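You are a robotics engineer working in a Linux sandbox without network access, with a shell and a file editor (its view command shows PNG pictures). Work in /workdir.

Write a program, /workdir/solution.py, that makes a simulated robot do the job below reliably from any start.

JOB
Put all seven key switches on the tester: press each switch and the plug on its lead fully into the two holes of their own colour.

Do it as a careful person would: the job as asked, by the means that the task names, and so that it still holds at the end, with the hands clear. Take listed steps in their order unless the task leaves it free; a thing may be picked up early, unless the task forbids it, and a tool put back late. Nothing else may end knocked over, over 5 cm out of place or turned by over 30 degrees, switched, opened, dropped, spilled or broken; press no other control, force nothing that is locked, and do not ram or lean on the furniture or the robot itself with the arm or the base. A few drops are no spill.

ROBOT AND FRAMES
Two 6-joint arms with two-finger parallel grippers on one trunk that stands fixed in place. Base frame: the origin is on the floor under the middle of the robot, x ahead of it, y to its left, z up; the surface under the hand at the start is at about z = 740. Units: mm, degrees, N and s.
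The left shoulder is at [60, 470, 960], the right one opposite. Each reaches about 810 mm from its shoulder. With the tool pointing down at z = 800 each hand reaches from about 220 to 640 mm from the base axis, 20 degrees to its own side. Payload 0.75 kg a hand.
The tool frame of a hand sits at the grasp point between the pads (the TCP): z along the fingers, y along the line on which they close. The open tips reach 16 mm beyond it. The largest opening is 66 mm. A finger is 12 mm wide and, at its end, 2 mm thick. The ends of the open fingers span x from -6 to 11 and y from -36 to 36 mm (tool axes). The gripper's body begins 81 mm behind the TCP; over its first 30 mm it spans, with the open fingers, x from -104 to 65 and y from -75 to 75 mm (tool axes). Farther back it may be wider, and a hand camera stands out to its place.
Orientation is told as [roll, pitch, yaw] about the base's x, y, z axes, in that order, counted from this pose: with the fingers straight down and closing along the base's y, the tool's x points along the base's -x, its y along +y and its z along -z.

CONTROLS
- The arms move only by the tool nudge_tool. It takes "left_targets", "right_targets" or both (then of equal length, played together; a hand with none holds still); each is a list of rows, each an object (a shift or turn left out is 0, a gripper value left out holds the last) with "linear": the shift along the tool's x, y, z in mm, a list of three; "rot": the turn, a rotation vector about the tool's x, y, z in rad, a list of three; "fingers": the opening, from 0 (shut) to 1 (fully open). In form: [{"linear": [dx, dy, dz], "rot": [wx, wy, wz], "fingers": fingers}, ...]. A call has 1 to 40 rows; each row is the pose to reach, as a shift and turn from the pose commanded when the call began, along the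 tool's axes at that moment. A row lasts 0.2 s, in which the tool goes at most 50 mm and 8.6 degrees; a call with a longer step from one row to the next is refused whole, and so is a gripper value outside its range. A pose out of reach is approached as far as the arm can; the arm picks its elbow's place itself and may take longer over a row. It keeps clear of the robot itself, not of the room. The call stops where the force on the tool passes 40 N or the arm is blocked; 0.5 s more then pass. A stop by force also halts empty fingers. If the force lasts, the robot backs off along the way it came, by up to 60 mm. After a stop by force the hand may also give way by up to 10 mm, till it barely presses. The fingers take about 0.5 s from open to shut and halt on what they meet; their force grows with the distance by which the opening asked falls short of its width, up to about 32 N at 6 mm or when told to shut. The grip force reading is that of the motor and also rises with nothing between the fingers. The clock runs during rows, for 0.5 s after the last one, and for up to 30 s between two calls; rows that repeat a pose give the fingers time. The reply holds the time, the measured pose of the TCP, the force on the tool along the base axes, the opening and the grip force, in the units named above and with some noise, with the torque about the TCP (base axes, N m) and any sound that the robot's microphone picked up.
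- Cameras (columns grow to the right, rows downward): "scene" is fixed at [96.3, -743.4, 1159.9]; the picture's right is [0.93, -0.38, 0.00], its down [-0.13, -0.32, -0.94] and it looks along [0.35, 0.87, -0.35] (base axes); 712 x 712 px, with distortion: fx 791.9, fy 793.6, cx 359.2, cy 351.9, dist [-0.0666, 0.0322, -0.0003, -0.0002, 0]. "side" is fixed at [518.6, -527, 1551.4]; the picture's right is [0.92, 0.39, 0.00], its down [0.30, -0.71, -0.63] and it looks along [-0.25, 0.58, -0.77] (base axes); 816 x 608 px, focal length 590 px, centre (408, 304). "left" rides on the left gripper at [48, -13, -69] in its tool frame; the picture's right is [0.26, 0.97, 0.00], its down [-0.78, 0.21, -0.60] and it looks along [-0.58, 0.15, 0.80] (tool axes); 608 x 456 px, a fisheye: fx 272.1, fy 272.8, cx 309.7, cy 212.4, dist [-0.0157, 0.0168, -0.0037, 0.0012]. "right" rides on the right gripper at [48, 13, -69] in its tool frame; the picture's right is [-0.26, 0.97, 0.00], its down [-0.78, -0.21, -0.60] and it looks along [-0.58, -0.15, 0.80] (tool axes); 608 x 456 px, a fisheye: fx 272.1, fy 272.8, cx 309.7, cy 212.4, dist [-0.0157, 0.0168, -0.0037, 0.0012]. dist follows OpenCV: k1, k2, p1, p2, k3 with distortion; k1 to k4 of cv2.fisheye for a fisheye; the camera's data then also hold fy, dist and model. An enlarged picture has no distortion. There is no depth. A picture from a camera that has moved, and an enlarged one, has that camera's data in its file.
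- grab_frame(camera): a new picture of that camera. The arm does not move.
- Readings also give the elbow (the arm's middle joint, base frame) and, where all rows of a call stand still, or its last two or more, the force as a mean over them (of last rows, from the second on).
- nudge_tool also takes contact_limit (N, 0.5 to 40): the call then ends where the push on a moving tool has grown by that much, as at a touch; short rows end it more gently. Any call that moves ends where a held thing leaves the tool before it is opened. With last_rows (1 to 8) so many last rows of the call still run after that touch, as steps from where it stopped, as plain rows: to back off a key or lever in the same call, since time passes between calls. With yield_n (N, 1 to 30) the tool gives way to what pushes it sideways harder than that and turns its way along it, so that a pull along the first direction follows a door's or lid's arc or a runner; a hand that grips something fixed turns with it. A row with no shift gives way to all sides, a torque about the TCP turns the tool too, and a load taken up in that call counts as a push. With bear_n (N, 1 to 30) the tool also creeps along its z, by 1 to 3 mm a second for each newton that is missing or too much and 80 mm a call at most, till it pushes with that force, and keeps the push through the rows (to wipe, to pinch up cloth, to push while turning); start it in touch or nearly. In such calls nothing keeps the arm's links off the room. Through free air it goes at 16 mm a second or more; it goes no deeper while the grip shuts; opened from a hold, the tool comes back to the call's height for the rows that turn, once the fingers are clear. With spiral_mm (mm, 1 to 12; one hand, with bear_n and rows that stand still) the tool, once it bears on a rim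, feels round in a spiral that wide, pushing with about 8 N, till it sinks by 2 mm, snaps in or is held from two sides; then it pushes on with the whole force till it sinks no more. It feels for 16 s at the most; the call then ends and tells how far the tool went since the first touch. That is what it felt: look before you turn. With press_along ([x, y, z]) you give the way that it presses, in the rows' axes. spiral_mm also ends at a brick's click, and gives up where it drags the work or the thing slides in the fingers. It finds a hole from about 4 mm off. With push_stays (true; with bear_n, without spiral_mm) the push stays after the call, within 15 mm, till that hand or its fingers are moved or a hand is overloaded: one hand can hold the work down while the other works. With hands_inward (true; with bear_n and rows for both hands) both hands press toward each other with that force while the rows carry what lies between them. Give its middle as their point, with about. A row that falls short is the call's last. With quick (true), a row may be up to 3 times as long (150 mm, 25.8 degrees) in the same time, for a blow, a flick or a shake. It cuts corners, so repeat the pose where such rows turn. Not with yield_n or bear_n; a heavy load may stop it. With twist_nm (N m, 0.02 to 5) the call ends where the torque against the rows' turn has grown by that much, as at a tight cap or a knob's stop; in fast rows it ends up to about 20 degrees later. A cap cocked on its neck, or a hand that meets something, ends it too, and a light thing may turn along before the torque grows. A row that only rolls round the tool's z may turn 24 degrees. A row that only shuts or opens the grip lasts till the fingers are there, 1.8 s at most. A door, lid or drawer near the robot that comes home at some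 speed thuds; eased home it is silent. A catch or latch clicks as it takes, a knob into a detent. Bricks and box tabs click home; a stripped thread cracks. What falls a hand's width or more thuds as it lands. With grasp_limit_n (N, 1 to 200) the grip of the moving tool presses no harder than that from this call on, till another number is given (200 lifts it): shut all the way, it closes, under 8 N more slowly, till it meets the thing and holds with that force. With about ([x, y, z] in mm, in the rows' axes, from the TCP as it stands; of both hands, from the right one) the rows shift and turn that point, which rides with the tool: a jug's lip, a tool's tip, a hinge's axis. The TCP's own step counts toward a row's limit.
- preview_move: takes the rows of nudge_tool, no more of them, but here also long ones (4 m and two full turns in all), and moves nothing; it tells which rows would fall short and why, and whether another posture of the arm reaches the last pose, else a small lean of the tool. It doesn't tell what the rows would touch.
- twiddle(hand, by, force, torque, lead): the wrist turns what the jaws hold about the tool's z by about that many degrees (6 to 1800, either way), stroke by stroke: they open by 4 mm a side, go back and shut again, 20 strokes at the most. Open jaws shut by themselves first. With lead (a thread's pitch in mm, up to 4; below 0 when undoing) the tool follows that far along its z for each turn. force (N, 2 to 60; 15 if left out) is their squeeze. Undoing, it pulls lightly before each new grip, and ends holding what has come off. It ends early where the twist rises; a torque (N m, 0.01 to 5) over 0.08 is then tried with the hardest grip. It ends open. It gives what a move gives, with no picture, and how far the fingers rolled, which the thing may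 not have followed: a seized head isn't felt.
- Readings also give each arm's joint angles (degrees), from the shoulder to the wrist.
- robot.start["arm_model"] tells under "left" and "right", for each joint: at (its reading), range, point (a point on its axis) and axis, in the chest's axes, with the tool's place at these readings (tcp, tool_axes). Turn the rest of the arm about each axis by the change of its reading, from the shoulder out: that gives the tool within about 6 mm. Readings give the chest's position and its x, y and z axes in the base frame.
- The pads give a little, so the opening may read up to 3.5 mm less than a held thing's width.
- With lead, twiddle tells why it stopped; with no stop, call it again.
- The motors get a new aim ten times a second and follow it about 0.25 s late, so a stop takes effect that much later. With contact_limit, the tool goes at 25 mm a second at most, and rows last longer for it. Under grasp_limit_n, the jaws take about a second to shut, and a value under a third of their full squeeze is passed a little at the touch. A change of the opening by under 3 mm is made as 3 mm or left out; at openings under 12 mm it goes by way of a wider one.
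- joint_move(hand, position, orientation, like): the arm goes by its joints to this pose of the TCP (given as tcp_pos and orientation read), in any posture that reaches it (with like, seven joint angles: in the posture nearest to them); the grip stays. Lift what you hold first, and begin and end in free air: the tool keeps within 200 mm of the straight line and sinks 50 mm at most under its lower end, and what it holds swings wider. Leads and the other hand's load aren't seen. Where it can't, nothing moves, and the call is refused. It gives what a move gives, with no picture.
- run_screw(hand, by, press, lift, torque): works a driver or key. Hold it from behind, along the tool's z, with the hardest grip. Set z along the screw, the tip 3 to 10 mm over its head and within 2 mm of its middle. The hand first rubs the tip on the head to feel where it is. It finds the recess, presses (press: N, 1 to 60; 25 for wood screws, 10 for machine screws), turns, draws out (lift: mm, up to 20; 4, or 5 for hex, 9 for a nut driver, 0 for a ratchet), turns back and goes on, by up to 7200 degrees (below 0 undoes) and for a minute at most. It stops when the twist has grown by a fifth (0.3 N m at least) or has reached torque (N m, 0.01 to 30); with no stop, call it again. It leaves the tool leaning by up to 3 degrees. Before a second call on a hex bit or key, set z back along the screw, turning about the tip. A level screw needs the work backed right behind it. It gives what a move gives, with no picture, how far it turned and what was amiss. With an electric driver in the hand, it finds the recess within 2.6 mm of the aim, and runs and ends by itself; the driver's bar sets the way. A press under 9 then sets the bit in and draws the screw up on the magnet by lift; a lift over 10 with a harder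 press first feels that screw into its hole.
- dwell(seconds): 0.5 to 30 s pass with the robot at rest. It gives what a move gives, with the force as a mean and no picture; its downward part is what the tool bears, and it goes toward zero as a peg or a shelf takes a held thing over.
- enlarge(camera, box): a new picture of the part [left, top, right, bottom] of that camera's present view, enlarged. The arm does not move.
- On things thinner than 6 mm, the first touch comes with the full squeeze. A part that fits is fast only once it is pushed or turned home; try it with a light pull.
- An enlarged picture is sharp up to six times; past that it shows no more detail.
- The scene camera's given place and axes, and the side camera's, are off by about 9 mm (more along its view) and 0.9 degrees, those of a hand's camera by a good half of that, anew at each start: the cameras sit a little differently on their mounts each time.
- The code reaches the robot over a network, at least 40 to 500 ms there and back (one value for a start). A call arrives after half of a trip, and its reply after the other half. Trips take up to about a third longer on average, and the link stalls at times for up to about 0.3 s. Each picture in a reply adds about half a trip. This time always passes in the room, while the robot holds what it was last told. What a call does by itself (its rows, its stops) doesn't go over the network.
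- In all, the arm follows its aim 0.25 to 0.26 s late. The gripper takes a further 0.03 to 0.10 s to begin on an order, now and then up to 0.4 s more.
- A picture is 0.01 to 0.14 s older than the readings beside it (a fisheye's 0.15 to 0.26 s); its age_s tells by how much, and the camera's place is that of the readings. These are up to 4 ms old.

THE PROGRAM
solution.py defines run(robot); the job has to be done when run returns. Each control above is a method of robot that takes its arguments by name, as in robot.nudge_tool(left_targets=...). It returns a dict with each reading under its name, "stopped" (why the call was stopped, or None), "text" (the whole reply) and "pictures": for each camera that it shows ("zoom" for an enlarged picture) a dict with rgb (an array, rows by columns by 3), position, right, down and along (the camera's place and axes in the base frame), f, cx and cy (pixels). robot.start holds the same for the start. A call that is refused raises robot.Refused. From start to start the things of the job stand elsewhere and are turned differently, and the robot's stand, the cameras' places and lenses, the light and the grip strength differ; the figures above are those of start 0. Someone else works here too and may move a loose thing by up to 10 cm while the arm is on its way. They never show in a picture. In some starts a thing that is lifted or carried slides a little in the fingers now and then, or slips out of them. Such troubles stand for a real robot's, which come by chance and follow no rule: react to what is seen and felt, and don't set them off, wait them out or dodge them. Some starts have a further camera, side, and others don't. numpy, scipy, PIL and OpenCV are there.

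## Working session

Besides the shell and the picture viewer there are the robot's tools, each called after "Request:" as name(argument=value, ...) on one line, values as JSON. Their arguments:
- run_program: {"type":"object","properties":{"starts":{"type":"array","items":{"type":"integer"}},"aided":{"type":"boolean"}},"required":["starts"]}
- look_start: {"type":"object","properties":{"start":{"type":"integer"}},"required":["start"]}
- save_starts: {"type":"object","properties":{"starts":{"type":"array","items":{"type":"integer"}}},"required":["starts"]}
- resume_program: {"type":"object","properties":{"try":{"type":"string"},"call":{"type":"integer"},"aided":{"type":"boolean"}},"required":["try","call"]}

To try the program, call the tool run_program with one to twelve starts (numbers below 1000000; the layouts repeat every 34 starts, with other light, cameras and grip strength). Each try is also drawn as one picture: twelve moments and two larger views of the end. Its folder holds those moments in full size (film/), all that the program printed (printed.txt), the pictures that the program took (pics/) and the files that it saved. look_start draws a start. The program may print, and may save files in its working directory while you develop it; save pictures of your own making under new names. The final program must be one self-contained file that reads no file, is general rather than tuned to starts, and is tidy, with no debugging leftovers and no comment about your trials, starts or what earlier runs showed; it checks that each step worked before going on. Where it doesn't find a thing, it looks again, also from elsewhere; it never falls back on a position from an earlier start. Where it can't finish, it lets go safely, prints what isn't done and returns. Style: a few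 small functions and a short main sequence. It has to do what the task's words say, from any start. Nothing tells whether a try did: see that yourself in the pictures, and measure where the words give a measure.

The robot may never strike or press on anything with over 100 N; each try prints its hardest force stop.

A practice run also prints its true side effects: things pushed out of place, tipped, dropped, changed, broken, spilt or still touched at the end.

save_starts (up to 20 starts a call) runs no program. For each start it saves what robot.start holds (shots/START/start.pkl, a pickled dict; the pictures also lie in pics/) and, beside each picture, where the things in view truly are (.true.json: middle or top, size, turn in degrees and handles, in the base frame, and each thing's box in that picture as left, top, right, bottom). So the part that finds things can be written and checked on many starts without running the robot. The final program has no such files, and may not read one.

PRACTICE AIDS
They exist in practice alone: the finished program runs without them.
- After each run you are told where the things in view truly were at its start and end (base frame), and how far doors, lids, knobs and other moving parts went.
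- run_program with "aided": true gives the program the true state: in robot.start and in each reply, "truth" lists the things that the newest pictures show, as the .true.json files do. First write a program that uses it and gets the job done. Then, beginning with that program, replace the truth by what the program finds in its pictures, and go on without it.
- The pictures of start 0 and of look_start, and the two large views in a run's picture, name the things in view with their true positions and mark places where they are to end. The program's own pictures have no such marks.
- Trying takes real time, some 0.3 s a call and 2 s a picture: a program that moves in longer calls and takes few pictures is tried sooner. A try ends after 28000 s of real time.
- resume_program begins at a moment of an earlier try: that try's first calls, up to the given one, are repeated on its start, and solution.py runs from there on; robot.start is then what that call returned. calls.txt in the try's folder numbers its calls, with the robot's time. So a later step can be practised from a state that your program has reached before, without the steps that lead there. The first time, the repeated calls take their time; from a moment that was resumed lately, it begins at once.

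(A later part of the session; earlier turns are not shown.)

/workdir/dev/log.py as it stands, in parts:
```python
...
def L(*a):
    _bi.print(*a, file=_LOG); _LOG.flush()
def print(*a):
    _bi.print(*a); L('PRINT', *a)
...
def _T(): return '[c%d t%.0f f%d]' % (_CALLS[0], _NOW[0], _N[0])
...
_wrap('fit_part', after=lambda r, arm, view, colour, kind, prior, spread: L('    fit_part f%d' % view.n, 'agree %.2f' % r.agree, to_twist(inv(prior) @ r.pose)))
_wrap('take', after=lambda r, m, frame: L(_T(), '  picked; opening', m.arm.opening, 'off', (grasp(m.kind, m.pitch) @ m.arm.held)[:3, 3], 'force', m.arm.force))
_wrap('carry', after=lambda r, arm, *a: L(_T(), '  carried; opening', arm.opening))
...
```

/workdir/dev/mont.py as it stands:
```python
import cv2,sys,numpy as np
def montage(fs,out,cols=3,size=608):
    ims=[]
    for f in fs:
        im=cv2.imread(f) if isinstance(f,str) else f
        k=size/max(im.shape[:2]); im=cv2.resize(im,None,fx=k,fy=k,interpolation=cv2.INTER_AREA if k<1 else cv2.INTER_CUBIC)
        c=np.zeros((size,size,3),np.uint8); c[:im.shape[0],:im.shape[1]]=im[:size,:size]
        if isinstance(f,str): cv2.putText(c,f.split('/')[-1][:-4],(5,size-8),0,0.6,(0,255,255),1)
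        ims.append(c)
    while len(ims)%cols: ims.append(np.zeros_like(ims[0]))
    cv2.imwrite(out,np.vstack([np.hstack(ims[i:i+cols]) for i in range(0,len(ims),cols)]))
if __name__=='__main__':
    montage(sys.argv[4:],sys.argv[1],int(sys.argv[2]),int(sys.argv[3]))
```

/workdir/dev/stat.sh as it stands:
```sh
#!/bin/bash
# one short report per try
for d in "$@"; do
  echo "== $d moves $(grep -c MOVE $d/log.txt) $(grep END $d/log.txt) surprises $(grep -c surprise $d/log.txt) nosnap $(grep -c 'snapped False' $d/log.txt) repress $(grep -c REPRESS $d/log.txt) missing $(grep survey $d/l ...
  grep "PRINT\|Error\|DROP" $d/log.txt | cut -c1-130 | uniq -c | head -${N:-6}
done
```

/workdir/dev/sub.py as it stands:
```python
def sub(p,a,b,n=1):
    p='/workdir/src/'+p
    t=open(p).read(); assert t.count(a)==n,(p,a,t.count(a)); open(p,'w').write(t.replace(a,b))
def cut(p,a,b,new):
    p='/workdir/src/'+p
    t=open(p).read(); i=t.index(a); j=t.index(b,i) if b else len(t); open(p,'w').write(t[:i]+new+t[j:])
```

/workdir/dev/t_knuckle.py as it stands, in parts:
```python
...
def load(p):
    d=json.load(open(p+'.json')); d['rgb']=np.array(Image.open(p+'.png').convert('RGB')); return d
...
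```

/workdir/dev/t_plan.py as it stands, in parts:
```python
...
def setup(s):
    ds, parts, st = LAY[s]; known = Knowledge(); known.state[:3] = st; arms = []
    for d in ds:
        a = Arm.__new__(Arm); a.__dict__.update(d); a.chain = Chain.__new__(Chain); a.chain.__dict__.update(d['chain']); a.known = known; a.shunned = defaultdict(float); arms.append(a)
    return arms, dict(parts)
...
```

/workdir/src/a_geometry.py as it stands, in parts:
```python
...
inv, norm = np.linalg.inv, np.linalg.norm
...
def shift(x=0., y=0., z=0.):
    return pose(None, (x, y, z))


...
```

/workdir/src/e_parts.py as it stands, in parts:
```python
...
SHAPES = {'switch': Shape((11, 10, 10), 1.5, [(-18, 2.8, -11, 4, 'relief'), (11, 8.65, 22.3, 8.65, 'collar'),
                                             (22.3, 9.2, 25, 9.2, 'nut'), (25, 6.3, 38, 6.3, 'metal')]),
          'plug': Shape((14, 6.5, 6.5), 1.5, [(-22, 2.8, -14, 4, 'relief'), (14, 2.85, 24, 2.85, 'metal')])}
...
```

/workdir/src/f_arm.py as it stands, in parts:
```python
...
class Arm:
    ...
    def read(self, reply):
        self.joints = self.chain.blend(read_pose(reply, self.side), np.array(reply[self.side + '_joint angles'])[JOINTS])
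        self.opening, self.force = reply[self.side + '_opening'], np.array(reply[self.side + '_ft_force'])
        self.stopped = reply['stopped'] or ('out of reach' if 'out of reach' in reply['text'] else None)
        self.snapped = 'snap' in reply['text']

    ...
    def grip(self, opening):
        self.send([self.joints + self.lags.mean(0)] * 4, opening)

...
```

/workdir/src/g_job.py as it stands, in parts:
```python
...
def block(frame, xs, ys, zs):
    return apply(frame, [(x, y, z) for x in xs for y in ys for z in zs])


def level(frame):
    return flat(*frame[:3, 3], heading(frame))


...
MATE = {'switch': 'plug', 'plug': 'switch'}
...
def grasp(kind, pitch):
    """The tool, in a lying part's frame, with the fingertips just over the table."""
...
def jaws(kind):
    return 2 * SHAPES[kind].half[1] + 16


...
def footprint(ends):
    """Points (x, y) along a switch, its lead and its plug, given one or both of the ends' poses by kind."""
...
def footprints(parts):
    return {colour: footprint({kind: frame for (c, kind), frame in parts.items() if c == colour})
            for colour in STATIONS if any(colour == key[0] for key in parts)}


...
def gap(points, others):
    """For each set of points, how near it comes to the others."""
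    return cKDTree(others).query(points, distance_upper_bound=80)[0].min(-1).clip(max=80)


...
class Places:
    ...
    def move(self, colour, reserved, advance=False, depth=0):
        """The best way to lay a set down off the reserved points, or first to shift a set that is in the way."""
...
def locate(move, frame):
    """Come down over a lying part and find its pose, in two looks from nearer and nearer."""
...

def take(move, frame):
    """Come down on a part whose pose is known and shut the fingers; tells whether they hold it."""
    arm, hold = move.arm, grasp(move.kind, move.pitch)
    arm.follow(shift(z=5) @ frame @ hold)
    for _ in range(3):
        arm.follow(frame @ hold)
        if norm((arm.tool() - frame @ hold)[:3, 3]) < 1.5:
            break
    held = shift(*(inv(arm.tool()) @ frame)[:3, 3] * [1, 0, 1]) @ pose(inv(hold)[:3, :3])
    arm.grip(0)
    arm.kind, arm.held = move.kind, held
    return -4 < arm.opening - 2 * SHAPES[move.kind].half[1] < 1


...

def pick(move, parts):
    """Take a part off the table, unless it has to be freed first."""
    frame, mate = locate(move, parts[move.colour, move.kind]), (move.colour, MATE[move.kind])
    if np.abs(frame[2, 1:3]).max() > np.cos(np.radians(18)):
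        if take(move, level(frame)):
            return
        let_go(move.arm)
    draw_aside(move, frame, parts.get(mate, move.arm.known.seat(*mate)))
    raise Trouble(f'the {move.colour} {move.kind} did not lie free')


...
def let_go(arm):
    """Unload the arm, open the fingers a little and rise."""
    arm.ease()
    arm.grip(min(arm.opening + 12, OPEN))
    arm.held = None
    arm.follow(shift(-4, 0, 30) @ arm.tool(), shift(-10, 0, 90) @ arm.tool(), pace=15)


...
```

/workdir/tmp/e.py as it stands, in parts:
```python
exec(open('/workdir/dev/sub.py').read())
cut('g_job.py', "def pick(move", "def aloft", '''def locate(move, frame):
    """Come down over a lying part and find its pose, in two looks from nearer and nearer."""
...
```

View /workdir/tmp/m.png

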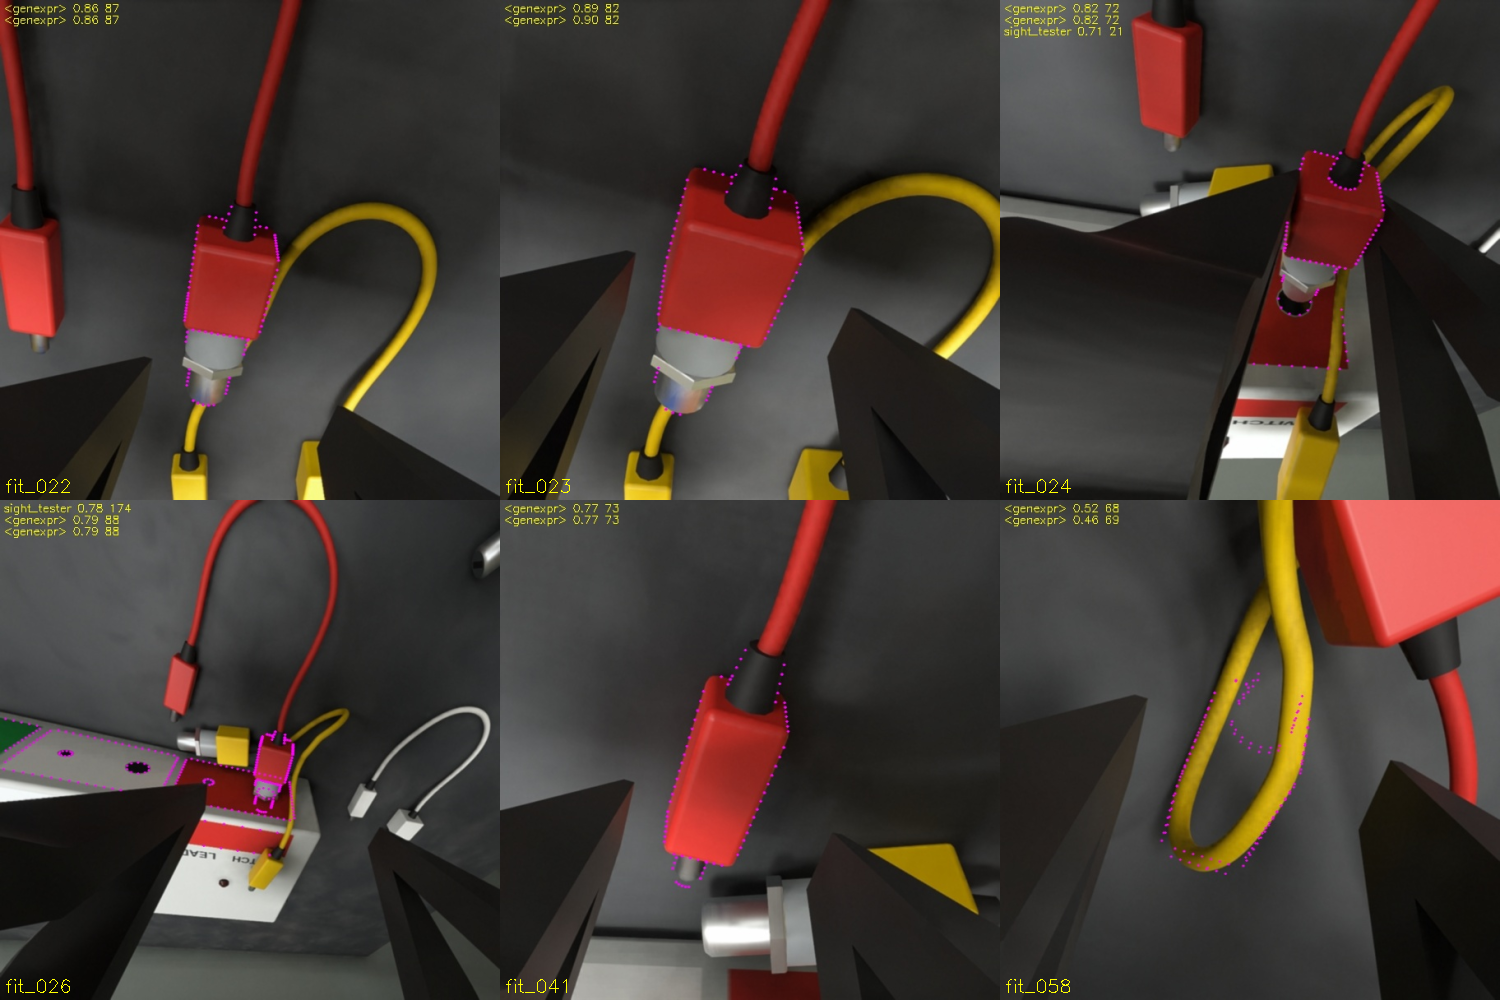

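```bash
cd /workdir && cat dev/common.py | head -20; cat > dev/t_crowd.py <<'E'
exec(open('dev/t_plan.py').read().split("if __name__")[0])
import glob, re
def dense(ends):
    p = footprint(ends); lead = p[:15]; t = np.linspace(0, 14, 71)
    return np.vstack([np.c_[np.interp(t, range(15), lead[:, 0]), np.interp(t, range(15), lead[:, 1])], p[15:]])
def crowd(parts, key):
    w = SHAPES[key[1]].half[1]
    zone = block(parts[key], np.linspace(-10, 8, 7), np.linspace(-w - 10, w + 10, 15), (0,))[:, :2]
    return min([(gap(zone, dense({k: f for (c, k), f in parts.items() if c == o})), o) for o in footprints(parts) if o != key[0]] + [(99, '')])
rows = []
for d in sorted(glob.glob('runs/03[0234]*')):
    log = open(d + '/log.txt').read().split('\n')
    for i, l in enumerate(log):
        m = re.match(r'\[c(\d+) t\d+ f(\d+)\] MOVE \w+ (\w+) (\w+)', l)
        if not m: continue
        parts = pickle.load(open('%s/plan_%03d.pkl' % (d, int(m[1])), 'rb'))['parts']
        if int(m[1]) > 800: break
        g = crowd(parts, (m[3], m[4]))
        nxt = [x for x in log[i:i + 14] if 'picked' in x]
        rows.append((g[0], g[1], d, m[3], m[4], nxt[0][:48] if nxt else ''))
rows.sort()
for r in rows[:30]: print('%.1f' % r[0], *r[1:])
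print(len(rows))
for s in range(34):
    parts = setup(s)[1]
    c = [(k[0], '%.0f' % crowd(parts, k)[0], crowd(parts, k)[1]) for k in parts if k[1] == 'switch' and crowd(parts, k)[0] < 12]
    if c: print(s, c)
E
python3 dev/t_crowd.py
```

```text
import sys,pickle,time,glob,json,os; sys.path.insert(0,'dev')
for _f in sorted(glob.glob('src/*.py')): exec(compile(open(_f).read(),_f,'exec'))
import mont
np.set_printoptions(precision=2,suppress=True,linewidth=200)
def rd(rep,side): return pose(Rotation.from_euler('xyz',rep[side+'_orientation'],degrees=True).as_matrix()@np.diag([-1,1,-1]),rep[side+'_tcp_pos'])
def canvas(v,k=2): return cv2.resize(v.rgb[:,:,::-1].astype(np.uint8),None,fx=k,fy=k)
def dots(im,v,pts,col=(255,255,0),k=2,r=20):
    for u in v.project(pts):
        if v.inside(u): cv2.circle(im,tuple(np.round((u*k+(k-1)/2)*16).astype(int).tolist()),r,col,-1,cv2.LINE_AA,4)
    return im
def draw(v,T,outline,im=None,col=(255,255,0),k=2):
    if im is None: im=canvas(v,k)
    for p,_,_,_ in outline: dots(im,v,apply(T,p),col,k)
    return im
0.1 yellow runs/033_start123 red switch [c76 t162 f23]   picked; opening 19.0 off [-0.1 
0.2 green runs/033_start111 red switch [c49 t107 f16]   picked; opening 18.8 off [0.08 
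0.2 yellow runs/034_start209 red switch [c77 t153 f23]   picked; opening 20.1 off [-0.42
1.3 purple runs/034_start205 green switch [c314 t607 f85]   picked; opening 18.9 off [0.3 
7.4 purple runs/034_start207 yellow switch [c340 t759 f94]   picked; opening 18.7 off [0.34
10.3 yellow runs/034_start206 red switch [c50 t109 f16]   picked; opening 18.9 off [ 0.65
10.4 yellow runs/032_start36 red switch [c49 t100 f16]   picked; opening 18.9 off [-0.36
12.1 purple runs/032_start35 white switch [c173 t346 f49]   picked; opening 18.9 off [-0.0
15.8 yellow runs/034_start209 red plug [c131 t249 f41]   picked; opening 11.8 off [-0.9
17.6 purple runs/032_start40 blue switch [c453 t912 f121]   picked; opening 18.9 off [-0.
19.4 yellow runs/030_start25 purple switch [c178 t402 f50]   picked; opening 18.9 off [-0.3
19.9 yellow runs/033_start113 red switch [c53 t118 f17]   picked; opening 18.7 off [0.42 
20.4 yellow runs/034_start216 red switch [c50 t121 f16]   picked; opening 18.8 off [0.18 
20.9 orange runs/032_start46 white switch [c171 t331 f49]   picked; opening 18.9 off [-0.8
21.3 purple runs/034_start210 blue switch [c442 t892 f121]   picked; opening 19.0 off [-1.
21.4 yellow runs/033_start116 red switch [c76 t162 f23]   picked; opening 18.9 off [0.37 
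23.2 yellow runs/032_start51 red switch [c101 t208 f29]   picked; opening 18.7 off [0.58
23.2 purple runs/030_start25 yellow switch [c567 t1241 f151]   picked; opening 18.9 off [0.
23.5 yellow runs/032_start38 red switch [c49 t104 f16]   picked; opening 18.9 off [0.23 
23.5 yellow runs/030_start26 red switch [c144 t285 f49]   picked; opening 18.7 off [0.22
24.1 yellow runs/030_start33 red switch [c69 t154 f25]   picked; opening 19.1 off [0.74 
24.3 yellow runs/033_start116 red switch [c50 t104 f16]   picked; opening 18.9 off [-0.34
24.5 yellow runs/034_start205 red switch [c111 t224 f33]   picked; opening 18.9 off [0.37
25.5 yellow runs/032_start46 red switch [c49 t98 f16]   picked; opening 18.9 off [ 0.53 
25.6 yellow runs/030_start32 red switch [c52 t130 f16]   picked; opening 18.9 off [-0.4 
26.2 purple runs/033_start123 yellow switch [c226 t436 f62]   picked; opening 18.9 off [-0.2
26.4 white runs/033_start120 orange switch [c25 t54 f10]   picked; opening 18.7 off [-0.86 
27.7 purple runs/033_start120 white switch [c169 t382 f49]   picked; opening 18.7 off [-1.1
28.7 orange runs/030_start25 red switch [c76 t178 f22]   picked; opening 18.9 off [ 0.3 
28.8 yellow runs/032_start51 red switch [c75 t152 f22]   picked; opening 18.7 off [0.65 
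855
2 [('red', '12', 'yellow')]
5 [('red', '0', 'yellow'), ('orange', '0', 'white')]
9 [('red', '0', 'green')]
10 [('purple', '7', 'yellow')]
11 [('yellow', '1', 'purple')]
14 [('green', '0', 'red')]
16 [('yellow', '8', 'purple')]
21 [('red', '11', 'yellow')]
22 [('green', '7', 'red')]
23 [('yellow', '1', 'purple'), ('purple', '2', 'orange')]
24 [('yellow', '1', 'purple'), ('purple', '1', 'orange')]
25 [('orange', '1', 'white')]
27 [('green', '1', 'red')]
30 [('purple', '11', 'orange')]
31 [('green', '11', 'red')]
```

```bash
cd /workdir && python3 dev/mont.py tmp/m.png 4 380 runs/033_start123/fit_022.jpg runs/033_start111/fit_015.jpg runs/034_start205/fit_084.jpg runs/034_start207/fit_093.jpg runs/033_start123/fit_023.jpg runs/033_start111/fit_016.jpg runs/034_start205/fit_085.jpg runs/034_start207/fit_094.jpg
```

```text
(no output)
```

View /workdir/tmp/m.png

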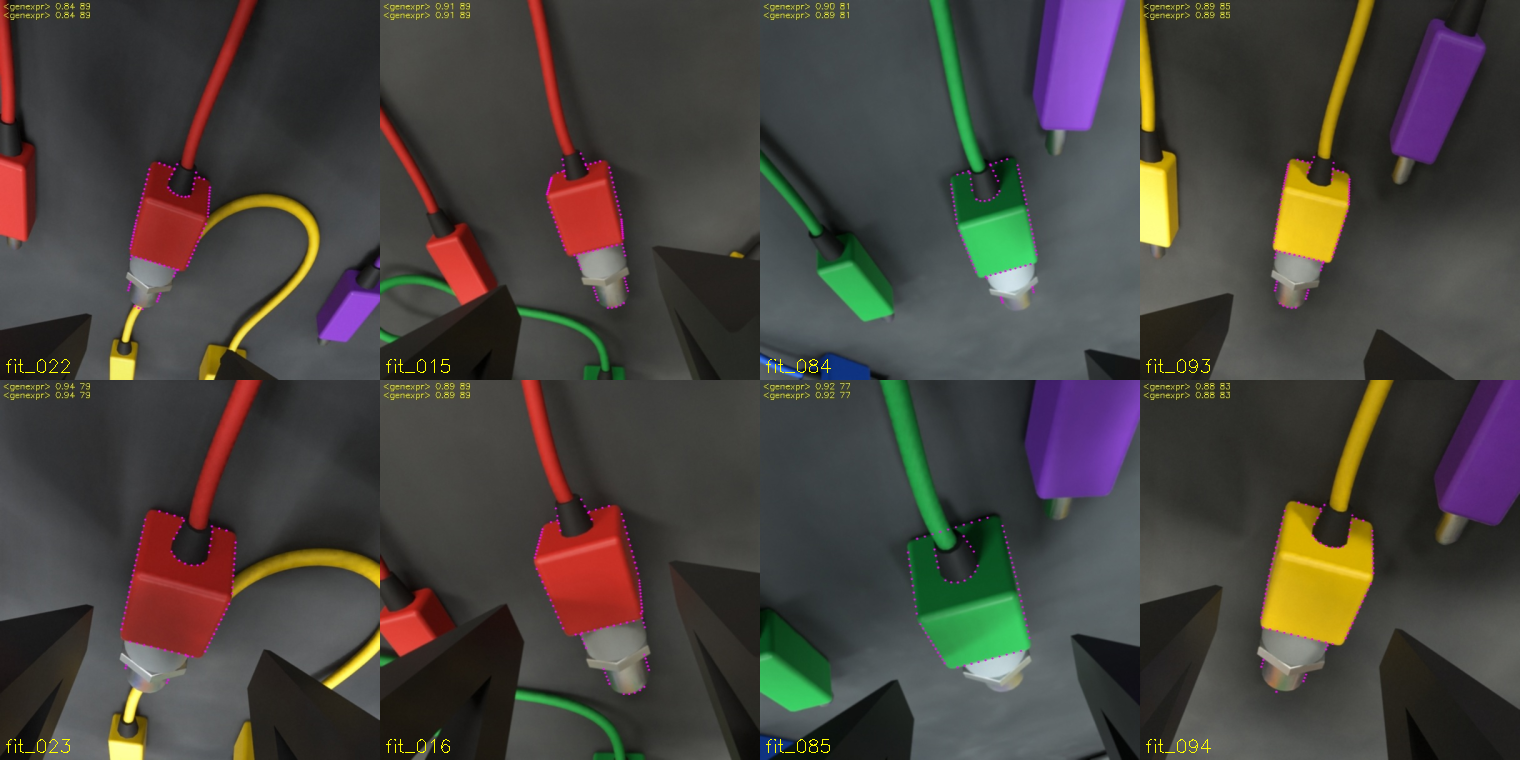

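```bash
cd /workdir && python3 - <<'E'
import glob,re,pickle,numpy as np
big=[]
for d in sorted(glob.glob('runs/03[0234]*')):
    log=open(d+'/log.txt').read()
    fs=sorted(glob.glob(d+'/plan_*.pkl'),key=lambda f:int(f.split('_')[-1][:-4]))
    mv=re.findall(r'MOVE \w+ (\w+) (\w+)',log)
    ps=[pickle.load(open(f,'rb')) for f in fs[:25]]
    for i in range(len(ps)-1):
        for k,f in ps[i]['parts'].items():
            if k[0]!=mv[i][0] and k in ps[i+1]['parts']:
                e=np.linalg.norm((ps[i+1]['parts'][k]-f)[:2,3])
                if e>14: big.append((d,i,mv[i],k,round(e)))
    st=np.array([p['state'][:3] for p in ps]); r=np.ptp(st[1:],axis=0)
    if r[:2].max()>4: print('tester',d,r)
for b in big: print(b)
E
grep -h "located" runs/03[0234]*/log.txt | sed 's/.*off \[//; s/\]//' | awk '{d=sqrt($1*$1+$2*$2); if (d>7) print}' | head
```

```text
('runs/030_start24', 3, ('red', 'switch'), ('purple', 'plug'), 53)
('runs/030_start24', 6, ('white', 'switch'), ('purple', 'plug'), 21)
('runs/030_start24', 8, ('green', 'switch'), ('purple', 'plug'), 20)
('runs/030_start24', 10, ('orange', 'switch'), ('purple', 'plug'), 21)
('runs/030_start26', 3, ('red', 'switch'), ('yellow', 'switch'), 380)
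('runs/030_start26', 3, ('red', 'switch'), ('yellow', 'plug'), 59)
('runs/030_start26', 4, ('red', 'plug'), ('yellow', 'switch'), 379)
('runs/030_start26', 4, ('red', 'plug'), ('yellow', 'plug'), 56)
('runs/030_start26', 7, ('white', 'plug'), ('yellow', 'plug'), 24)
('runs/030_start27', 7, ('green', 'switch'), ('yellow', 'switch'), 68)
('runs/030_start27', 8, ('green', 'plug'), ('yellow', 'switch'), 69)
('runs/033_start115', 0, ('orange', 'switch'), ('purple', 'switch'), 18)
('runs/034_start209', 2, ('red', 'switch'), ('yellow', 'switch'), 256)
('runs/034_start209', 2, ('red', 'switch'), ('yellow', 'plug'), 356)
('runs/034_start209', 5, ('purple', 'switch'), ('yellow', 'plug'), 29)
('runs/034_start209', 7, ('white', 'plug'), ('yellow', 'plug'), 33)
('runs/034_start209', 8, ('green', 'switch'), ('yellow', 'plug'), 35)
('runs/034_start209', 10, ('green', 'plug'), ('yellow', 'plug'), 36)
('runs/034_start209', 11, ('purple', 'switch'), ('yellow', 'plug'), 35)
 -1.01 -10.78  -2.03  -0.07   0.72   3.04
 0.38  8.   13.32  0.26  4.54 -6.21
-7.48 -5.74 -0.54  0.15 -0.55  2.25
-4.36 -6.34 -0.34 -0.22  0.68  2.84
-7.09  1.12  5.6  -7.44 10.51  4.66
 3.16  6.4  20.36 -0.02 48.47  5.52
-0.14 -7.87  0.75 -0.18  0.69  2.35
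```

```bash
cd /workdir && python3 - <<'E'
exec(open('dev/sub.py').read())
sub('g_job.py', """def take(move, frame):
    \"\"\"Come down on a part whose pose is known and shut the fingers; tells whether they hold it.\"\"\"
    arm, hold = move.arm, grasp(move.kind, move.pitch)
""", """def take(move, frame, rise=0):
    \"\"\"Come down on a part whose pose is known and shut the fingers; tells whether they hold it and nothing more.\"\"\"
    arm, hold = move.arm, shift(z=rise) @ grasp(move.kind, move.pitch)
""")
sub('g_job.py', """    return -4 < arm.opening - 2 * SHAPES[move.kind].half[1] < 1
""", """    return -4 < arm.opening - 2 * SHAPES[move.kind].half[1] < -.3
""")
sub('g_job.py', """def pick(move, parts):
    \"\"\"Take a part off the table, unless it has to be freed first.\"\"\"
    frame, mate = locate(move, parts[move.colour, move.kind]), (move.colour, MATE[move.kind])
    if np.abs(frame[2, 1:3]).max() > np.cos(np.radians(18)):
        if take(move, level(frame)):
            return
        let_go(move.arm)
""", """def crowded(move, frame, parts):
    \"\"\"Whether another set lies where the fingers close.\"\"\"
    between_jaws = block(frame, (-9, 0, 9), np.linspace(-.5, .5, 7) * jaws(move.kind), (0,))[:, :2]
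    return any(gap(between_jaws, points) < 12 for colour, points in footprints(parts).items() if colour != move.colour)


def pick(move, parts):
    \"\"\"Take a part off the table, higher up where a lead may be caught with it; or else free it first.\"\"\"
    frame, mate = locate(move, parts[move.colour, move.kind]), (move.colour, MATE[move.kind])
    high = SHAPES[move.kind].half[2] / 2
    if np.abs(frame[2, 1:3]).max() > np.cos(np.radians(18)):
        for rise in (high,) if crowded(move, frame, parts) else (0, high):
            if take(move, level(frame), rise):
                return
            move.arm.grip(jaws(move.kind))
        let_go(move.arm)
""")
sub('../dev/log.py', "after=lambda r, m, frame: L(_T(), '  picked; opening', m.arm.opening,", "after=lambda r, m, frame, rise=0: L(_T(), '  picked; opening', m.arm.opening, 'rise', rise,")
E
grep -h "picked; opening" runs/0[12]*/log.txt | awk '{print $6}' | sort -g | uniq -c | tr '\n' ';'; grep -n "take(" src/g_job.py
```

```text
      2 1.3;      1 1.9;      1 2.2;      3 11.7;     94 11.8;     40 11.9;     40 12.0;      1 12.2;      2 18.1;      3 18.2;      3 18.5;      1 18.6;     31 18.7;    115 18.8;    164 18.9;     39 19.0;     12 19.1;      3 19.2;      2 19.3;      1 20.4;317:def take(move, frame, rise=0):
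335:    take(move, spot)
353:            if take(move, level(frame), rise):
500:    return take(move, move.arm.known.seat(move.colour, move.kind) @ shift(-short) @ turn('x', move.roll))
```

```bash
cd /workdir && python3 - <<'E'
exec(open('dev/sub.py').read())
sub('g_job.py', """def take(move, frame, rise=0):
    \"\"\"Come down on a part whose pose is known and shut the fingers; tells whether they hold it and nothing more.\"\"\"
""", """def take(move, frame, rise=0, slack=1):
    \"\"\"Come down on a part whose pose is known and shut the fingers; tells whether they hold it.\"\"\"
""")
sub('g_job.py', """SHAPES[move.kind].half[1] < -.3
""", """SHAPES[move.kind].half[1] < slack
""")
sub('g_job.py', """    high = SHAPES[move.kind].half[2] / 2
    if np.abs(frame[2, 1:3]).max() > np.cos(np.radians(18)):
        for rise in (high,) if crowded(move, frame, parts) else (0, high):
            if take(move, level(frame), rise):
                return
            move.arm.grip(jaws(move.kind))
        let_go(move.arm)
""", """    if np.abs(frame[2, 1:3]).max() > np.cos(np.radians(18)):
        if not crowded(move, frame, parts) and take(move, level(frame), slack=-.3):
            return
        move.arm.grip(jaws(move.kind))
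        if take(move, level(frame), rise=SHAPES[move.kind].half[2] / 2):
            return
        let_go(move.arm)
""")
sub('../dev/log.py', "r, m, frame, rise=0:", "r, m, frame, rise=0, slack=1:")
E
cat > dev/high.py <<'E'
_crowded = crowded
def crowded(move, frame, parts):
    L(_T(), '  crowded', _crowded(move, frame, parts)); return True
E
python3 dev/build.py dev/hooks.py dev/log.py dev/high.py; rm -rf runs/03[234]*/pics
```

```text
(no output)
```

Request:
run_program(starts=[209,123,26,31])

```text
start 209: the program ran to its end; ended at 1385 s after 752 calls; force stops 0; side effects: none; picture: runs/035_start209/film.png
truly, at the start (base frame, mm): red switch lead middle [236.0, -21.0, 744.0]; red key switch middle [301.0, 9.0, 750.0], turned -88.0 degrees; red test plug middle [305.0, -43.0, 746.0], turned -88.0 degrees; white switch lead middle [295.0, 341.0, 744.0]; white key switch middle [355.0, 371.0, 750.0], turned -79.0 degrees; white test plug middle [367.0, 321.0, 746.0], turned -79.0 degrees; green switch lead middle [277.0, -133.0, 744.0]; green key switch middle [334.0, -89.0, 750.0], turned -75.0 degrees; green test plug middle [349.0, -139.0, 746.0], turned -75.0 degrees; orange switch lead middle [217.0, 284.0, 744.0]; orange key switch middle [284.0, 309.0, 750.0], turned -92.0 degrees; orange test plug middle [284.0, 257.0, 746.0], turned -92.0 degrees; blue switch lead middle [301.0, -361.0, 744.0]; blue key switch middle [338.0, -300.0, 750.0], turned -53.0 degrees; blue test plug middle [370.0, -341.0, 746.0], turned -53.0 degrees; yellow switch lead middle [307.0, 37.0, 744.0]
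truly, at the end (base frame, mm): red switch lead middle [351.0, 320.0, 767.0]; red key switch middle [416.0, 340.0, 777.0], turned -91.0 degrees; red test plug middle [417.0, 300.0, 777.0], turned -91.0 degrees; white switch lead middle [352.0, 244.0, 764.0]; white key switch middle [415.0, 256.0, 777.0], turned -91.0 degrees; white test plug middle [416.0, 216.0, 777.0], turned -91.0 degrees; green switch lead middle [349.0, 152.0, 765.0]; green key switch middle [414.0, 172.0, 777.0], turned -91.0 degrees; green test plug middle [415.0, 132.0, 777.0], turned -90.0 degrees; orange switch lead middle [348.0, 67.0, 765.0]; orange key switch middle [413.0, 88.0, 777.0], turned -91.0 degrees; orange test plug middle [414.0, 48.0, 777.0], turned -90.0 degrees; blue switch lead middle [347.0, -14.0, 766.0]; blue key switch middle [412.0, 4.0, 777.0], turned -91.0 degrees; blue test plug middle [413.0, -36.0, 777.0], turned -91.0 degrees; yellow switch lead middle [348.0, -88.0, 765.0]

start 123: the program ran to its end; ended at 1275 s after 675 calls; force stops 0; side effects: none; picture: runs/035_start123/film.png
truly, at the start (base frame, mm): red switch lead middle [272.0, -78.0, 744.0]; red key switch middle [330.0, -37.0, 750.0], turned -77.0 degrees; red test plug middle [343.0, -87.0, 746.0], turned -77.0 degrees; white switch lead middle [429.0, 431.0, 744.0]; white key switch middle [499.0, 415.0, 750.0], turned -125.0 degrees; white test plug middle [471.0, 371.0, 746.0], turned -125.0 degrees; green switch lead middle [340.0, -242.0, 744.0]; green key switch middle [386.0, -187.0, 750.0], turned -62.0 degrees; green test plug middle [412.0, -232.0, 746.0], turned -62.0 degrees; orange switch lead middle [314.0, 246.0, 744.0]; orange key switch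 middle [385.0, 244.0, 750.0], turned -114.0 degrees; orange test plug middle [366.0, 196.0, 746.0], turned -114.0 degrees; blue switch lead middle [424.0, -376.0, 744.0]; blue key switch middle [491.0, -351.0, 750.0], turned -92.0 degrees; blue test plug middle [491.0, -403.0, 746.0], turned -92.0 degrees; yellow switch lead middle [336.0, -6.0, 744.0]
truly, at the end (base frame, mm): red switch lead middle [420.0, 266.0, 765.0]; red key switch middle [483.0, 290.0, 777.0], turned -86.0 degrees; red test plug middle [487.0, 250.0, 777.0], turned -86.0 degrees; white switch lead middle [425.0, 180.0, 766.0]; white key switch middle [488.0, 206.0, 777.0], turned -86.0 degrees; white test plug middle [493.0, 166.0, 777.0], turned -86.0 degrees; green switch lead middle [431.0, 96.0, 766.0]; green key switch middle [494.0, 122.0, 777.0], turned -86.0 degrees; green test plug middle [498.0, 82.0, 777.0], turned -86.0 degrees; orange switch lead middle [437.0, 12.0, 766.0]; orange key switch middle [499.0, 38.0, 777.0], turned -86.0 degrees; orange test plug middle [504.0, -2.0, 777.0], turned -86.0 degrees; blue switch lead middle [442.0, -69.0, 766.0]; blue key switch middle [505.0, -46.0, 777.0], turned -86.0 degrees; blue test plug middle [510.0, -86.0, 777.0], turned -86.0 degrees; yellow switch lead middle [449.0, -143.0, 765.0]

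start 26: the program ran to its end; ended at 1823 s after 977 calls; force stops 0; side effects: none; picture: runs/035_start26/film.png
truly, at the start (base frame, mm): red switch lead middle [336.0, -120.0, 744.0]; red key switch middle [396.0, -83.0, 750.0], turned -80.0 degrees; red test plug middle [407.0, -133.0, 746.0], turned -80.0 degrees; white switch lead middle [278.0, 401.0, 744.0]; white key switch middle [349.0, 392.0, 750.0], turned -120.0 degrees; white test plug middle [325.0, 346.0, 746.0], turned -120.0 degrees; green switch lead middle [255.0, -205.0, 744.0]; green key switch middle [320.0, -176.0, 750.0], turned -88.0 degrees; green test plug middle [324.0, -228.0, 746.0], turned -88.0 degrees; orange switch lead middle [276.0, 225.0, 744.0]; orange key switch middle [334.0, 268.0, 750.0], turned -76.0 degrees; orange test plug middle [348.0, 218.0, 746.0], turned -76.0 degrees; blue switch lead middle [373.0, -328.0, 744.0]; blue key switch middle [442.0, -311.0, 750.0], turned -99.0 degrees; blue test plug middle [436.0, -363.0, 746.0], turned -99.0 degrees; yellow switch lead middle [309.0, 12.0, 744.0]
truly, at the end (base frame, mm): red switch lead middle [391.0, 296.0, 765.0]; red key switch middle [456.0, 313.0, 777.0], turned -92.0 degrees; red test plug middle [456.0, 273.0, 777.0], turned -92.0 degrees; white switch lead middle [389.0, 210.0, 764.0]; white key switch middle [453.0, 229.0, 777.0], turned -92.0 degrees; white test plug middle [454.0, 189.0, 777.0], turned -92.0 degrees; green switch lead middle [385.0, 126.0, 765.0]; green key switch middle [450.0, 145.0, 777.0], turned -92.0 degrees; green test plug middle [451.0, 105.0, 777.0], turned -91.0 degrees; orange switch lead middle [383.0, 41.0, 765.0]; orange key switch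 middle [448.0, 61.0, 777.0], turned -92.0 degrees; orange test plug middle [448.0, 21.0, 777.0], turned -91.0 degrees; blue switch lead middle [380.0, -41.0, 766.0]; blue key switch middle [445.0, -23.0, 777.0], turned -92.0 degrees; blue test plug middle [445.0, -63.0, 777.0], turned -92.0 degrees; yellow switch lead middle [377.0, -125.0, 766.0]
the yellow switch is not where it was

start 31: the program ran to its end; ended at 1281 s after 665 calls; force stops 0; side effects: none; picture: runs/035_start31/film.png
truly, at the start (base frame, mm): red switch lead middle [415.0, -111.0, 744.0]; red key switch middle [471.0, -99.0, 750.0], turned -83.0 degrees; red test plug middle [479.0, -150.0, 746.0], turned -83.0 degrees; white switch lead middle [307.0, 382.0, 744.0]; white key switch middle [354.0, 436.0, 750.0], turned -64.0 degrees; white test plug middle [379.0, 390.0, 746.0], turned -64.0 degrees; green switch lead middle [301.0, -109.0, 744.0]; green key switch middle [372.0, -104.0, 750.0], turned -109.0 degrees; green test plug middle [357.0, -154.0, 746.0], turned -108.0 degrees; orange switch lead middle [268.0, 282.0, 744.0]; orange key switch middle [337.0, 300.0, 750.0], turned -97.0 degrees; orange test plug middle [332.0, 248.0, 746.0], turned -97.0 degrees; blue switch lead middle [406.0, -290.0, 744.0]; blue key switch middle [476.0, -275.0, 750.0], turned -101.0 degrees; blue test plug middle [468.0, -327.0, 746.0], turned -101.0 degrees; yellow switch lead middle [372.0, -17.0, 744.0]
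truly, at the end (base frame, mm): red switch lead middle [474.0, 367.0, 767.0]; red key switch middle [531.0, 370.0, 777.0], turned -90.0 degrees; red test plug middle [533.0, 329.0, 777.0], turned -89.0 degrees; white switch lead middle [467.0, 263.0, 766.0]; white key switch middle [532.0, 286.0, 777.0], turned -90.0 degrees; white test plug middle [534.0, 245.0, 777.0], turned -89.0 degrees; green switch lead middle [468.0, 180.0, 767.0]; green key switch middle [533.0, 202.0, 777.0], turned -89.0 degrees; green test plug middle [535.0, 162.0, 777.0], turned -89.0 degrees; orange switch lead middle [469.0, 94.0, 767.0]; orange key switch middle [534.0, 118.0, 777.0], turned -89.0 degrees; orange test plug middle [536.0, 77.0, 777.0], turned -89.0 degrees; blue switch lead middle [471.0, 13.0, 766.0]; blue key switch middle [535.0, 33.0, 777.0], turned -89.0 degrees; blue test plug middle [537.0, -7.0, 777.0], turned -89.0 degrees; yellow switch lead middle [472.0, -70.0, 766.0]
```

```bash
cd /workdir; dev/stat.sh runs/035_*; grep -h "crowded True" runs/035*/log.txt | wc -l; grep -h "picked" runs/035*/log.txt | awk '{print $6}' | sort -g | uniq -c | tr '\n' ';'; echo; grep "MOVE\|PRINT\|survey\|crowded True" runs/035_start26/log.txt | cut -c1-130 | head -40
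```

```text
== runs/035_start123 moves 18 [c675 t1275 f182] END surprises 0 nosnap 0 repress 0 missing 0 maxshort -0.35 0.24 
== runs/035_start209 moves 21 [c752 t1385 f200] END surprises 0 nosnap 0 repress 0 missing 0 maxshort -0.19 0.41 
== runs/035_start26 moves 23 [c977 t1823 f297] END surprises 0 nosnap 0 repress 0 missing 0 maxshort -0.29 0.23 
      1 PRINT the yellow switch is not where it was
== runs/035_start31 moves 17 [c665 t1281 f184] END surprises 0 nosnap 0 repress 0 missing 0 maxshort -0.38 0.19 
2
      9 11.7;      7 11.8;      8 11.9;      4 12.1;     11 18.6;     14 18.7;     21 18.9;      3 19.0;      1 19.1;
[c26 t49 f12] survey 14 missing [] tester [462.97  42.6   -1.78]
[c26 t49 f12] MOVE left white switch p-5 cost 0.10 (343 398 750 | -31) to (456 526 750 | 0) roll 0
[c60 t119 f22] survey 14 missing [] tester [462.57  42.63  -1.82]
[c60 t119 f22] MOVE left orange switch p-5 cost 0.40 (325 267 750 | 11) to (356 426 750 | 0) roll 0
[c94 t187 f32] survey 14 missing [] tester [462.45  42.71  -1.8 ]
[c94 t187 f32] MOVE right red switch p20 cost 0.34 (388 -82 750 | 16) to (336 -54 750 | 0) roll 0
[c130 t261 f42] survey 14 missing [] tester [462.3   42.77  -1.8 ]
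[c130 t261 f42] MOVE left red switch p40 cost 0.44 (335 -51 750 | -6) HOME (446 315 777 | -2) roll 20
[c177 t352 f56] survey 13 missing [] tester [462.19  42.53  -1.78]
[c177 t352 f56] MOVE left red plug p10 cost 0.22 (417 253 746 | -28) HOME (455 275 777 | -2) roll 0
[c222 t429 f70] survey 12 missing [] tester [462.64  42.36  -1.82]
[c222 t429 f70] MOVE left purple switch p30 cost 2.06 (372 140 750 | 15) to (316 -54 750 | 0) roll 0
[c266 t518 f84] survey 12 missing [] tester [462.43  42.35  -1.8 ]
[c266 t518 f84] MOVE left white switch p5 cost 0.00 (457 528 750 | -8) HOME (443 231 777 | -2) roll 0
[c313 t608 f98] survey 11 missing [] tester [462.67  42.02  -1.83]
[c313 t608 f98] MOVE left white plug p15 cost 0.12 (430 171 746 | -14) HOME (453 190 777 | -2) roll 5
[c365 t694 f116] survey 10 missing [] tester [462.83  41.86  -1.82]
[c365 t694 f116] MOVE right yellow switch p20 cost 0.50 (362 50 750 | 8) to (496 -414 750 | 0) roll 0
[c407 t783 f130] survey 10 missing [] tester [462.79  41.91  -1.81]
[c407 t783 f130] MOVE right green switch p35 cost 0.47 (314 -173 750 | -4) to (356 66 750 | 0) roll 0
[c434 t841 f136] survey 10 missing [] tester [462.68  41.88  -1.81]
[c434 t841 f136] MOVE left green switch p15 cost 0.00 (354 65 750 | -9) HOME (441 147 777 | -2) roll 0
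[c479 t924 f150] survey 9 missing [] tester [462.81  41.84  -1.81]
[c479 t924 f150] MOVE left green plug p20 cost 0.07 (428 82 747 | -20) HOME (451 106 777 | -2) roll 0
[c525 t1000 f164] survey 8 missing [] tester [462.74  41.88  -1.83]
[c525 t1000 f164] MOVE left yellow switch p-5 cost 0.55 (356 428 750 | -4) to (516 506 750 | -20) roll 0
PRINT the yellow switch is not where it was
[c545 t1039 f172] survey 8 missing [] tester [462.52  41.96  -1.85]
[c545 t1039 f172] MOVE left orange switch p5 cost 0.47 (356 428 750 | -6) HOME (438 63 777 | -2) roll -5
[c599 t1143 f190] survey 7 missing [] tester [462.74  41.79  -1.85]
[c599 t1143 f190] MOVE left orange switch p5 cost 0.47 (438 63 777 | -2) HOME (438 63 777 | -2) roll -5
[c649 t1234 f203] survey 7 missing [] tester [462.87  41.58  -1.85]
[c649 t1234 f203] MOVE left orange plug p30 cost 0.41 (432 9 746 | -9) HOME (448 22 777 | -2) roll 0
[c685 t1295 f213] survey 6 missing [] tester [462.89  41.67  -1.86]
[c685 t1295 f213] MOVE right purple switch p15 cost 0.37 (317 -53 750 | -5) to (316 -234 750 | -40) roll 0
[c711 t1351 f219] survey 6 missing [] tester [462.82  41.65  -1.86]
[c711 t1351 f219] MOVE right blue switch p20 cost 0.54 (435 -309 750 | -8) HOME (436 -22 777 | -2) roll 15
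[c753 t1433 f229] survey 5 missing [] tester [463.35  41.87  -1.78]
[c753 t1433 f229] MOVE right blue plug p25 cost 0.08 (414 -88 746 | -21) HOME (446 -62 777 | -2) roll 5
[c789 t1494 f239] survey 4 missing [] tester [463.58  42.23  -1.77]
```

```bash
cd /workdir && d=runs/035_start26; python3 - <<'E'
import pickle,numpy as np
for c in (525,545,599,649):
    p=pickle.load(open('/workdir/runs/035_start26/plan_%03d.pkl'%c,'rb'))['parts']
    print(c,[(k[0],k[1][0],f[:2,3].round().tolist(),round(np.degrees(np.arctan2(f[1,0],f[0,0])))) for k,f in p.items() if k[0] in('orange','yellow')])
E
sed -n '/^\[c525/,/^\[c649/p' $d/log.txt | grep -v "^      c" | cut -c1-140 | head -40; ls $d/pics | wc -l; python3 dev/mont.py tmp/m.png 3 500 $d/fit_161.jpg $d/fit_162.jpg $d/fit_165.jpg $d/fit_164.jpg $d/fit_183.jpg $d/fit_182.jpg
```

```text
525 [('orange', 's', [356.0, 427.0], -6), ('orange', 'p', [340.0, 366.0], -14), ('yellow', 's', [356.0, 428.0], -4), ('yellow', 'p', [474.0, -476.0], -7)]
545 [('orange', 's', [356.0, 428.0], -6), ('orange', 'p', [342.0, 365.0], -13), ('yellow', 's', [491.0, -414.0], 7), ('yellow', 'p', [474.0, -476.0], -3)]
599 [('orange', 'p', [436.0, 26.0], -157), ('yellow', 's', [491.0, -414.0], 6), ('yellow', 'p', [475.0, -476.0], -6), ('orange', 's', [438.0, 63.0], -2)]
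649 [('orange', 'p', [432.0, 9.0], -9), ('yellow', 's', [491.0, -414.0], 8), ('yellow', 'p', [475.0, -476.0], -3)]
[c525 t1000 f164] survey 8 missing [] tester [462.74  41.88  -1.83]
[c525 t1000 f164] MOVE left yellow switch p-5 cost 0.55 (356 428 750 | -4) to (516 506 750 | -20) roll 0
    fit_part f165 agree 0.70 [ 0.39  0.37 -0.35  0.29  0.53  0.93]
    fit_part f166 agree 0.38 [ 0.01 -0.11  0.26  2.23 -0.86 -0.12]
PRINT the yellow switch is not where it was
[c545 t1039 f172] survey 8 missing [] tester [462.52  41.96  -1.85]
[c545 t1039 f172] MOVE left orange switch p5 cost 0.47 (356 428 750 | -6) HOME (438 63 777 | -2) roll -5
    sight f173 agree 0.98 n 206 tool moved [-0.32 -0.13 -0.53]
    fit_part f174 agree 0.87 [ 0.39  0.11  0.82 -0.38  1.18  3.05]
    fit_part f175 agree 0.84 [-0.2   0.07  0.28 -0.01 -0.46  0.12]
[c551 t1051 f175]   located; tilt 1 off [ 0.2   0.18  1.1  -0.37  0.72  3.17]
[c551 t1051 f175]   crowded False
[c555 t1057 f175]   picked; opening 18.7 rise 5.0 off [ 0.22  0.   -4.81] force [-1.4  0.5  1.7]
[c558 t1072 f175]   carried; opening 18.7
    fit_part f176 agree 0.85 [ 0.43 -0.29  0.28  0.03  0.45 -0.27]
    sight f176 agree 1.00 n 50 tool moved [-0.41 -0.29 -0.28]
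    fit_part f177 agree 0.82 [ 0.48 -0.23  0.08 -0.06  0.01  0.2 ]
    sight f177 agree 0.91 n 51 tool moved [-0.08 -0.03  0.03]
      ~ 568 heard: snap
[c569 t1090 f177]   inserted; snapped True
[c572 t1096 f177]   let go
    sight f178 agree 0.89 n 180 tool moved [ 0.03 -0.04 -0.04]
    fit_part f178 agree 0.78 [-0.23 -0.06 -0.02  0.    0.04  0.15]
[c574 t1098 f178]   shortfall orange switch 0.23
[c599 t1143 f190] survey 7 missing [] tester [462.74  41.79  -1.85]
[c599 t1143 f190] REDO
[c599 t1143 f190] MOVE left orange switch p5 cost 0.47 (438 63 777 | -2) HOME (438 63 777 | -2) roll -5
    sight f191 agree 0.96 n 188 tool moved [-0.77 -0.11 -0.53]
[c606 t1155 f191]   picked; opening 18.7 rise 0 off [-0.6   0.   -1.25] force [-4.6  5.4  0.8]
      ~ 608 heard: pop
[c612 t1174 f191]   carried; opening 18.7
    fit_part f192 agree 0.81 [-0.44 -0.11 -0.07 -0.34 -3.1   0.61]
    sight f192 agree 0.94 n 50 tool moved [-0.03 -0.56  0.04]
    fit_part f193 agree 0.83 [-0.03 -0.12  0.47  0.06  0.08  0.07]
    sight f193 agree 0.79 n 52 tool moved [-0.22 -0.21 -0.37]
      ~ 623 heard: snap
[c624 t1192 f193]   inserted; snapped True
[c627 t1199 f193]   let go
    sight f194 agree 0.90 n 184 tool moved [ 0.15  0.27 -0.01]
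    fit_part f194 agree 0.78 [-0.18 -0.02 -0.01  0.45  0.05  0.1 ]
598
```

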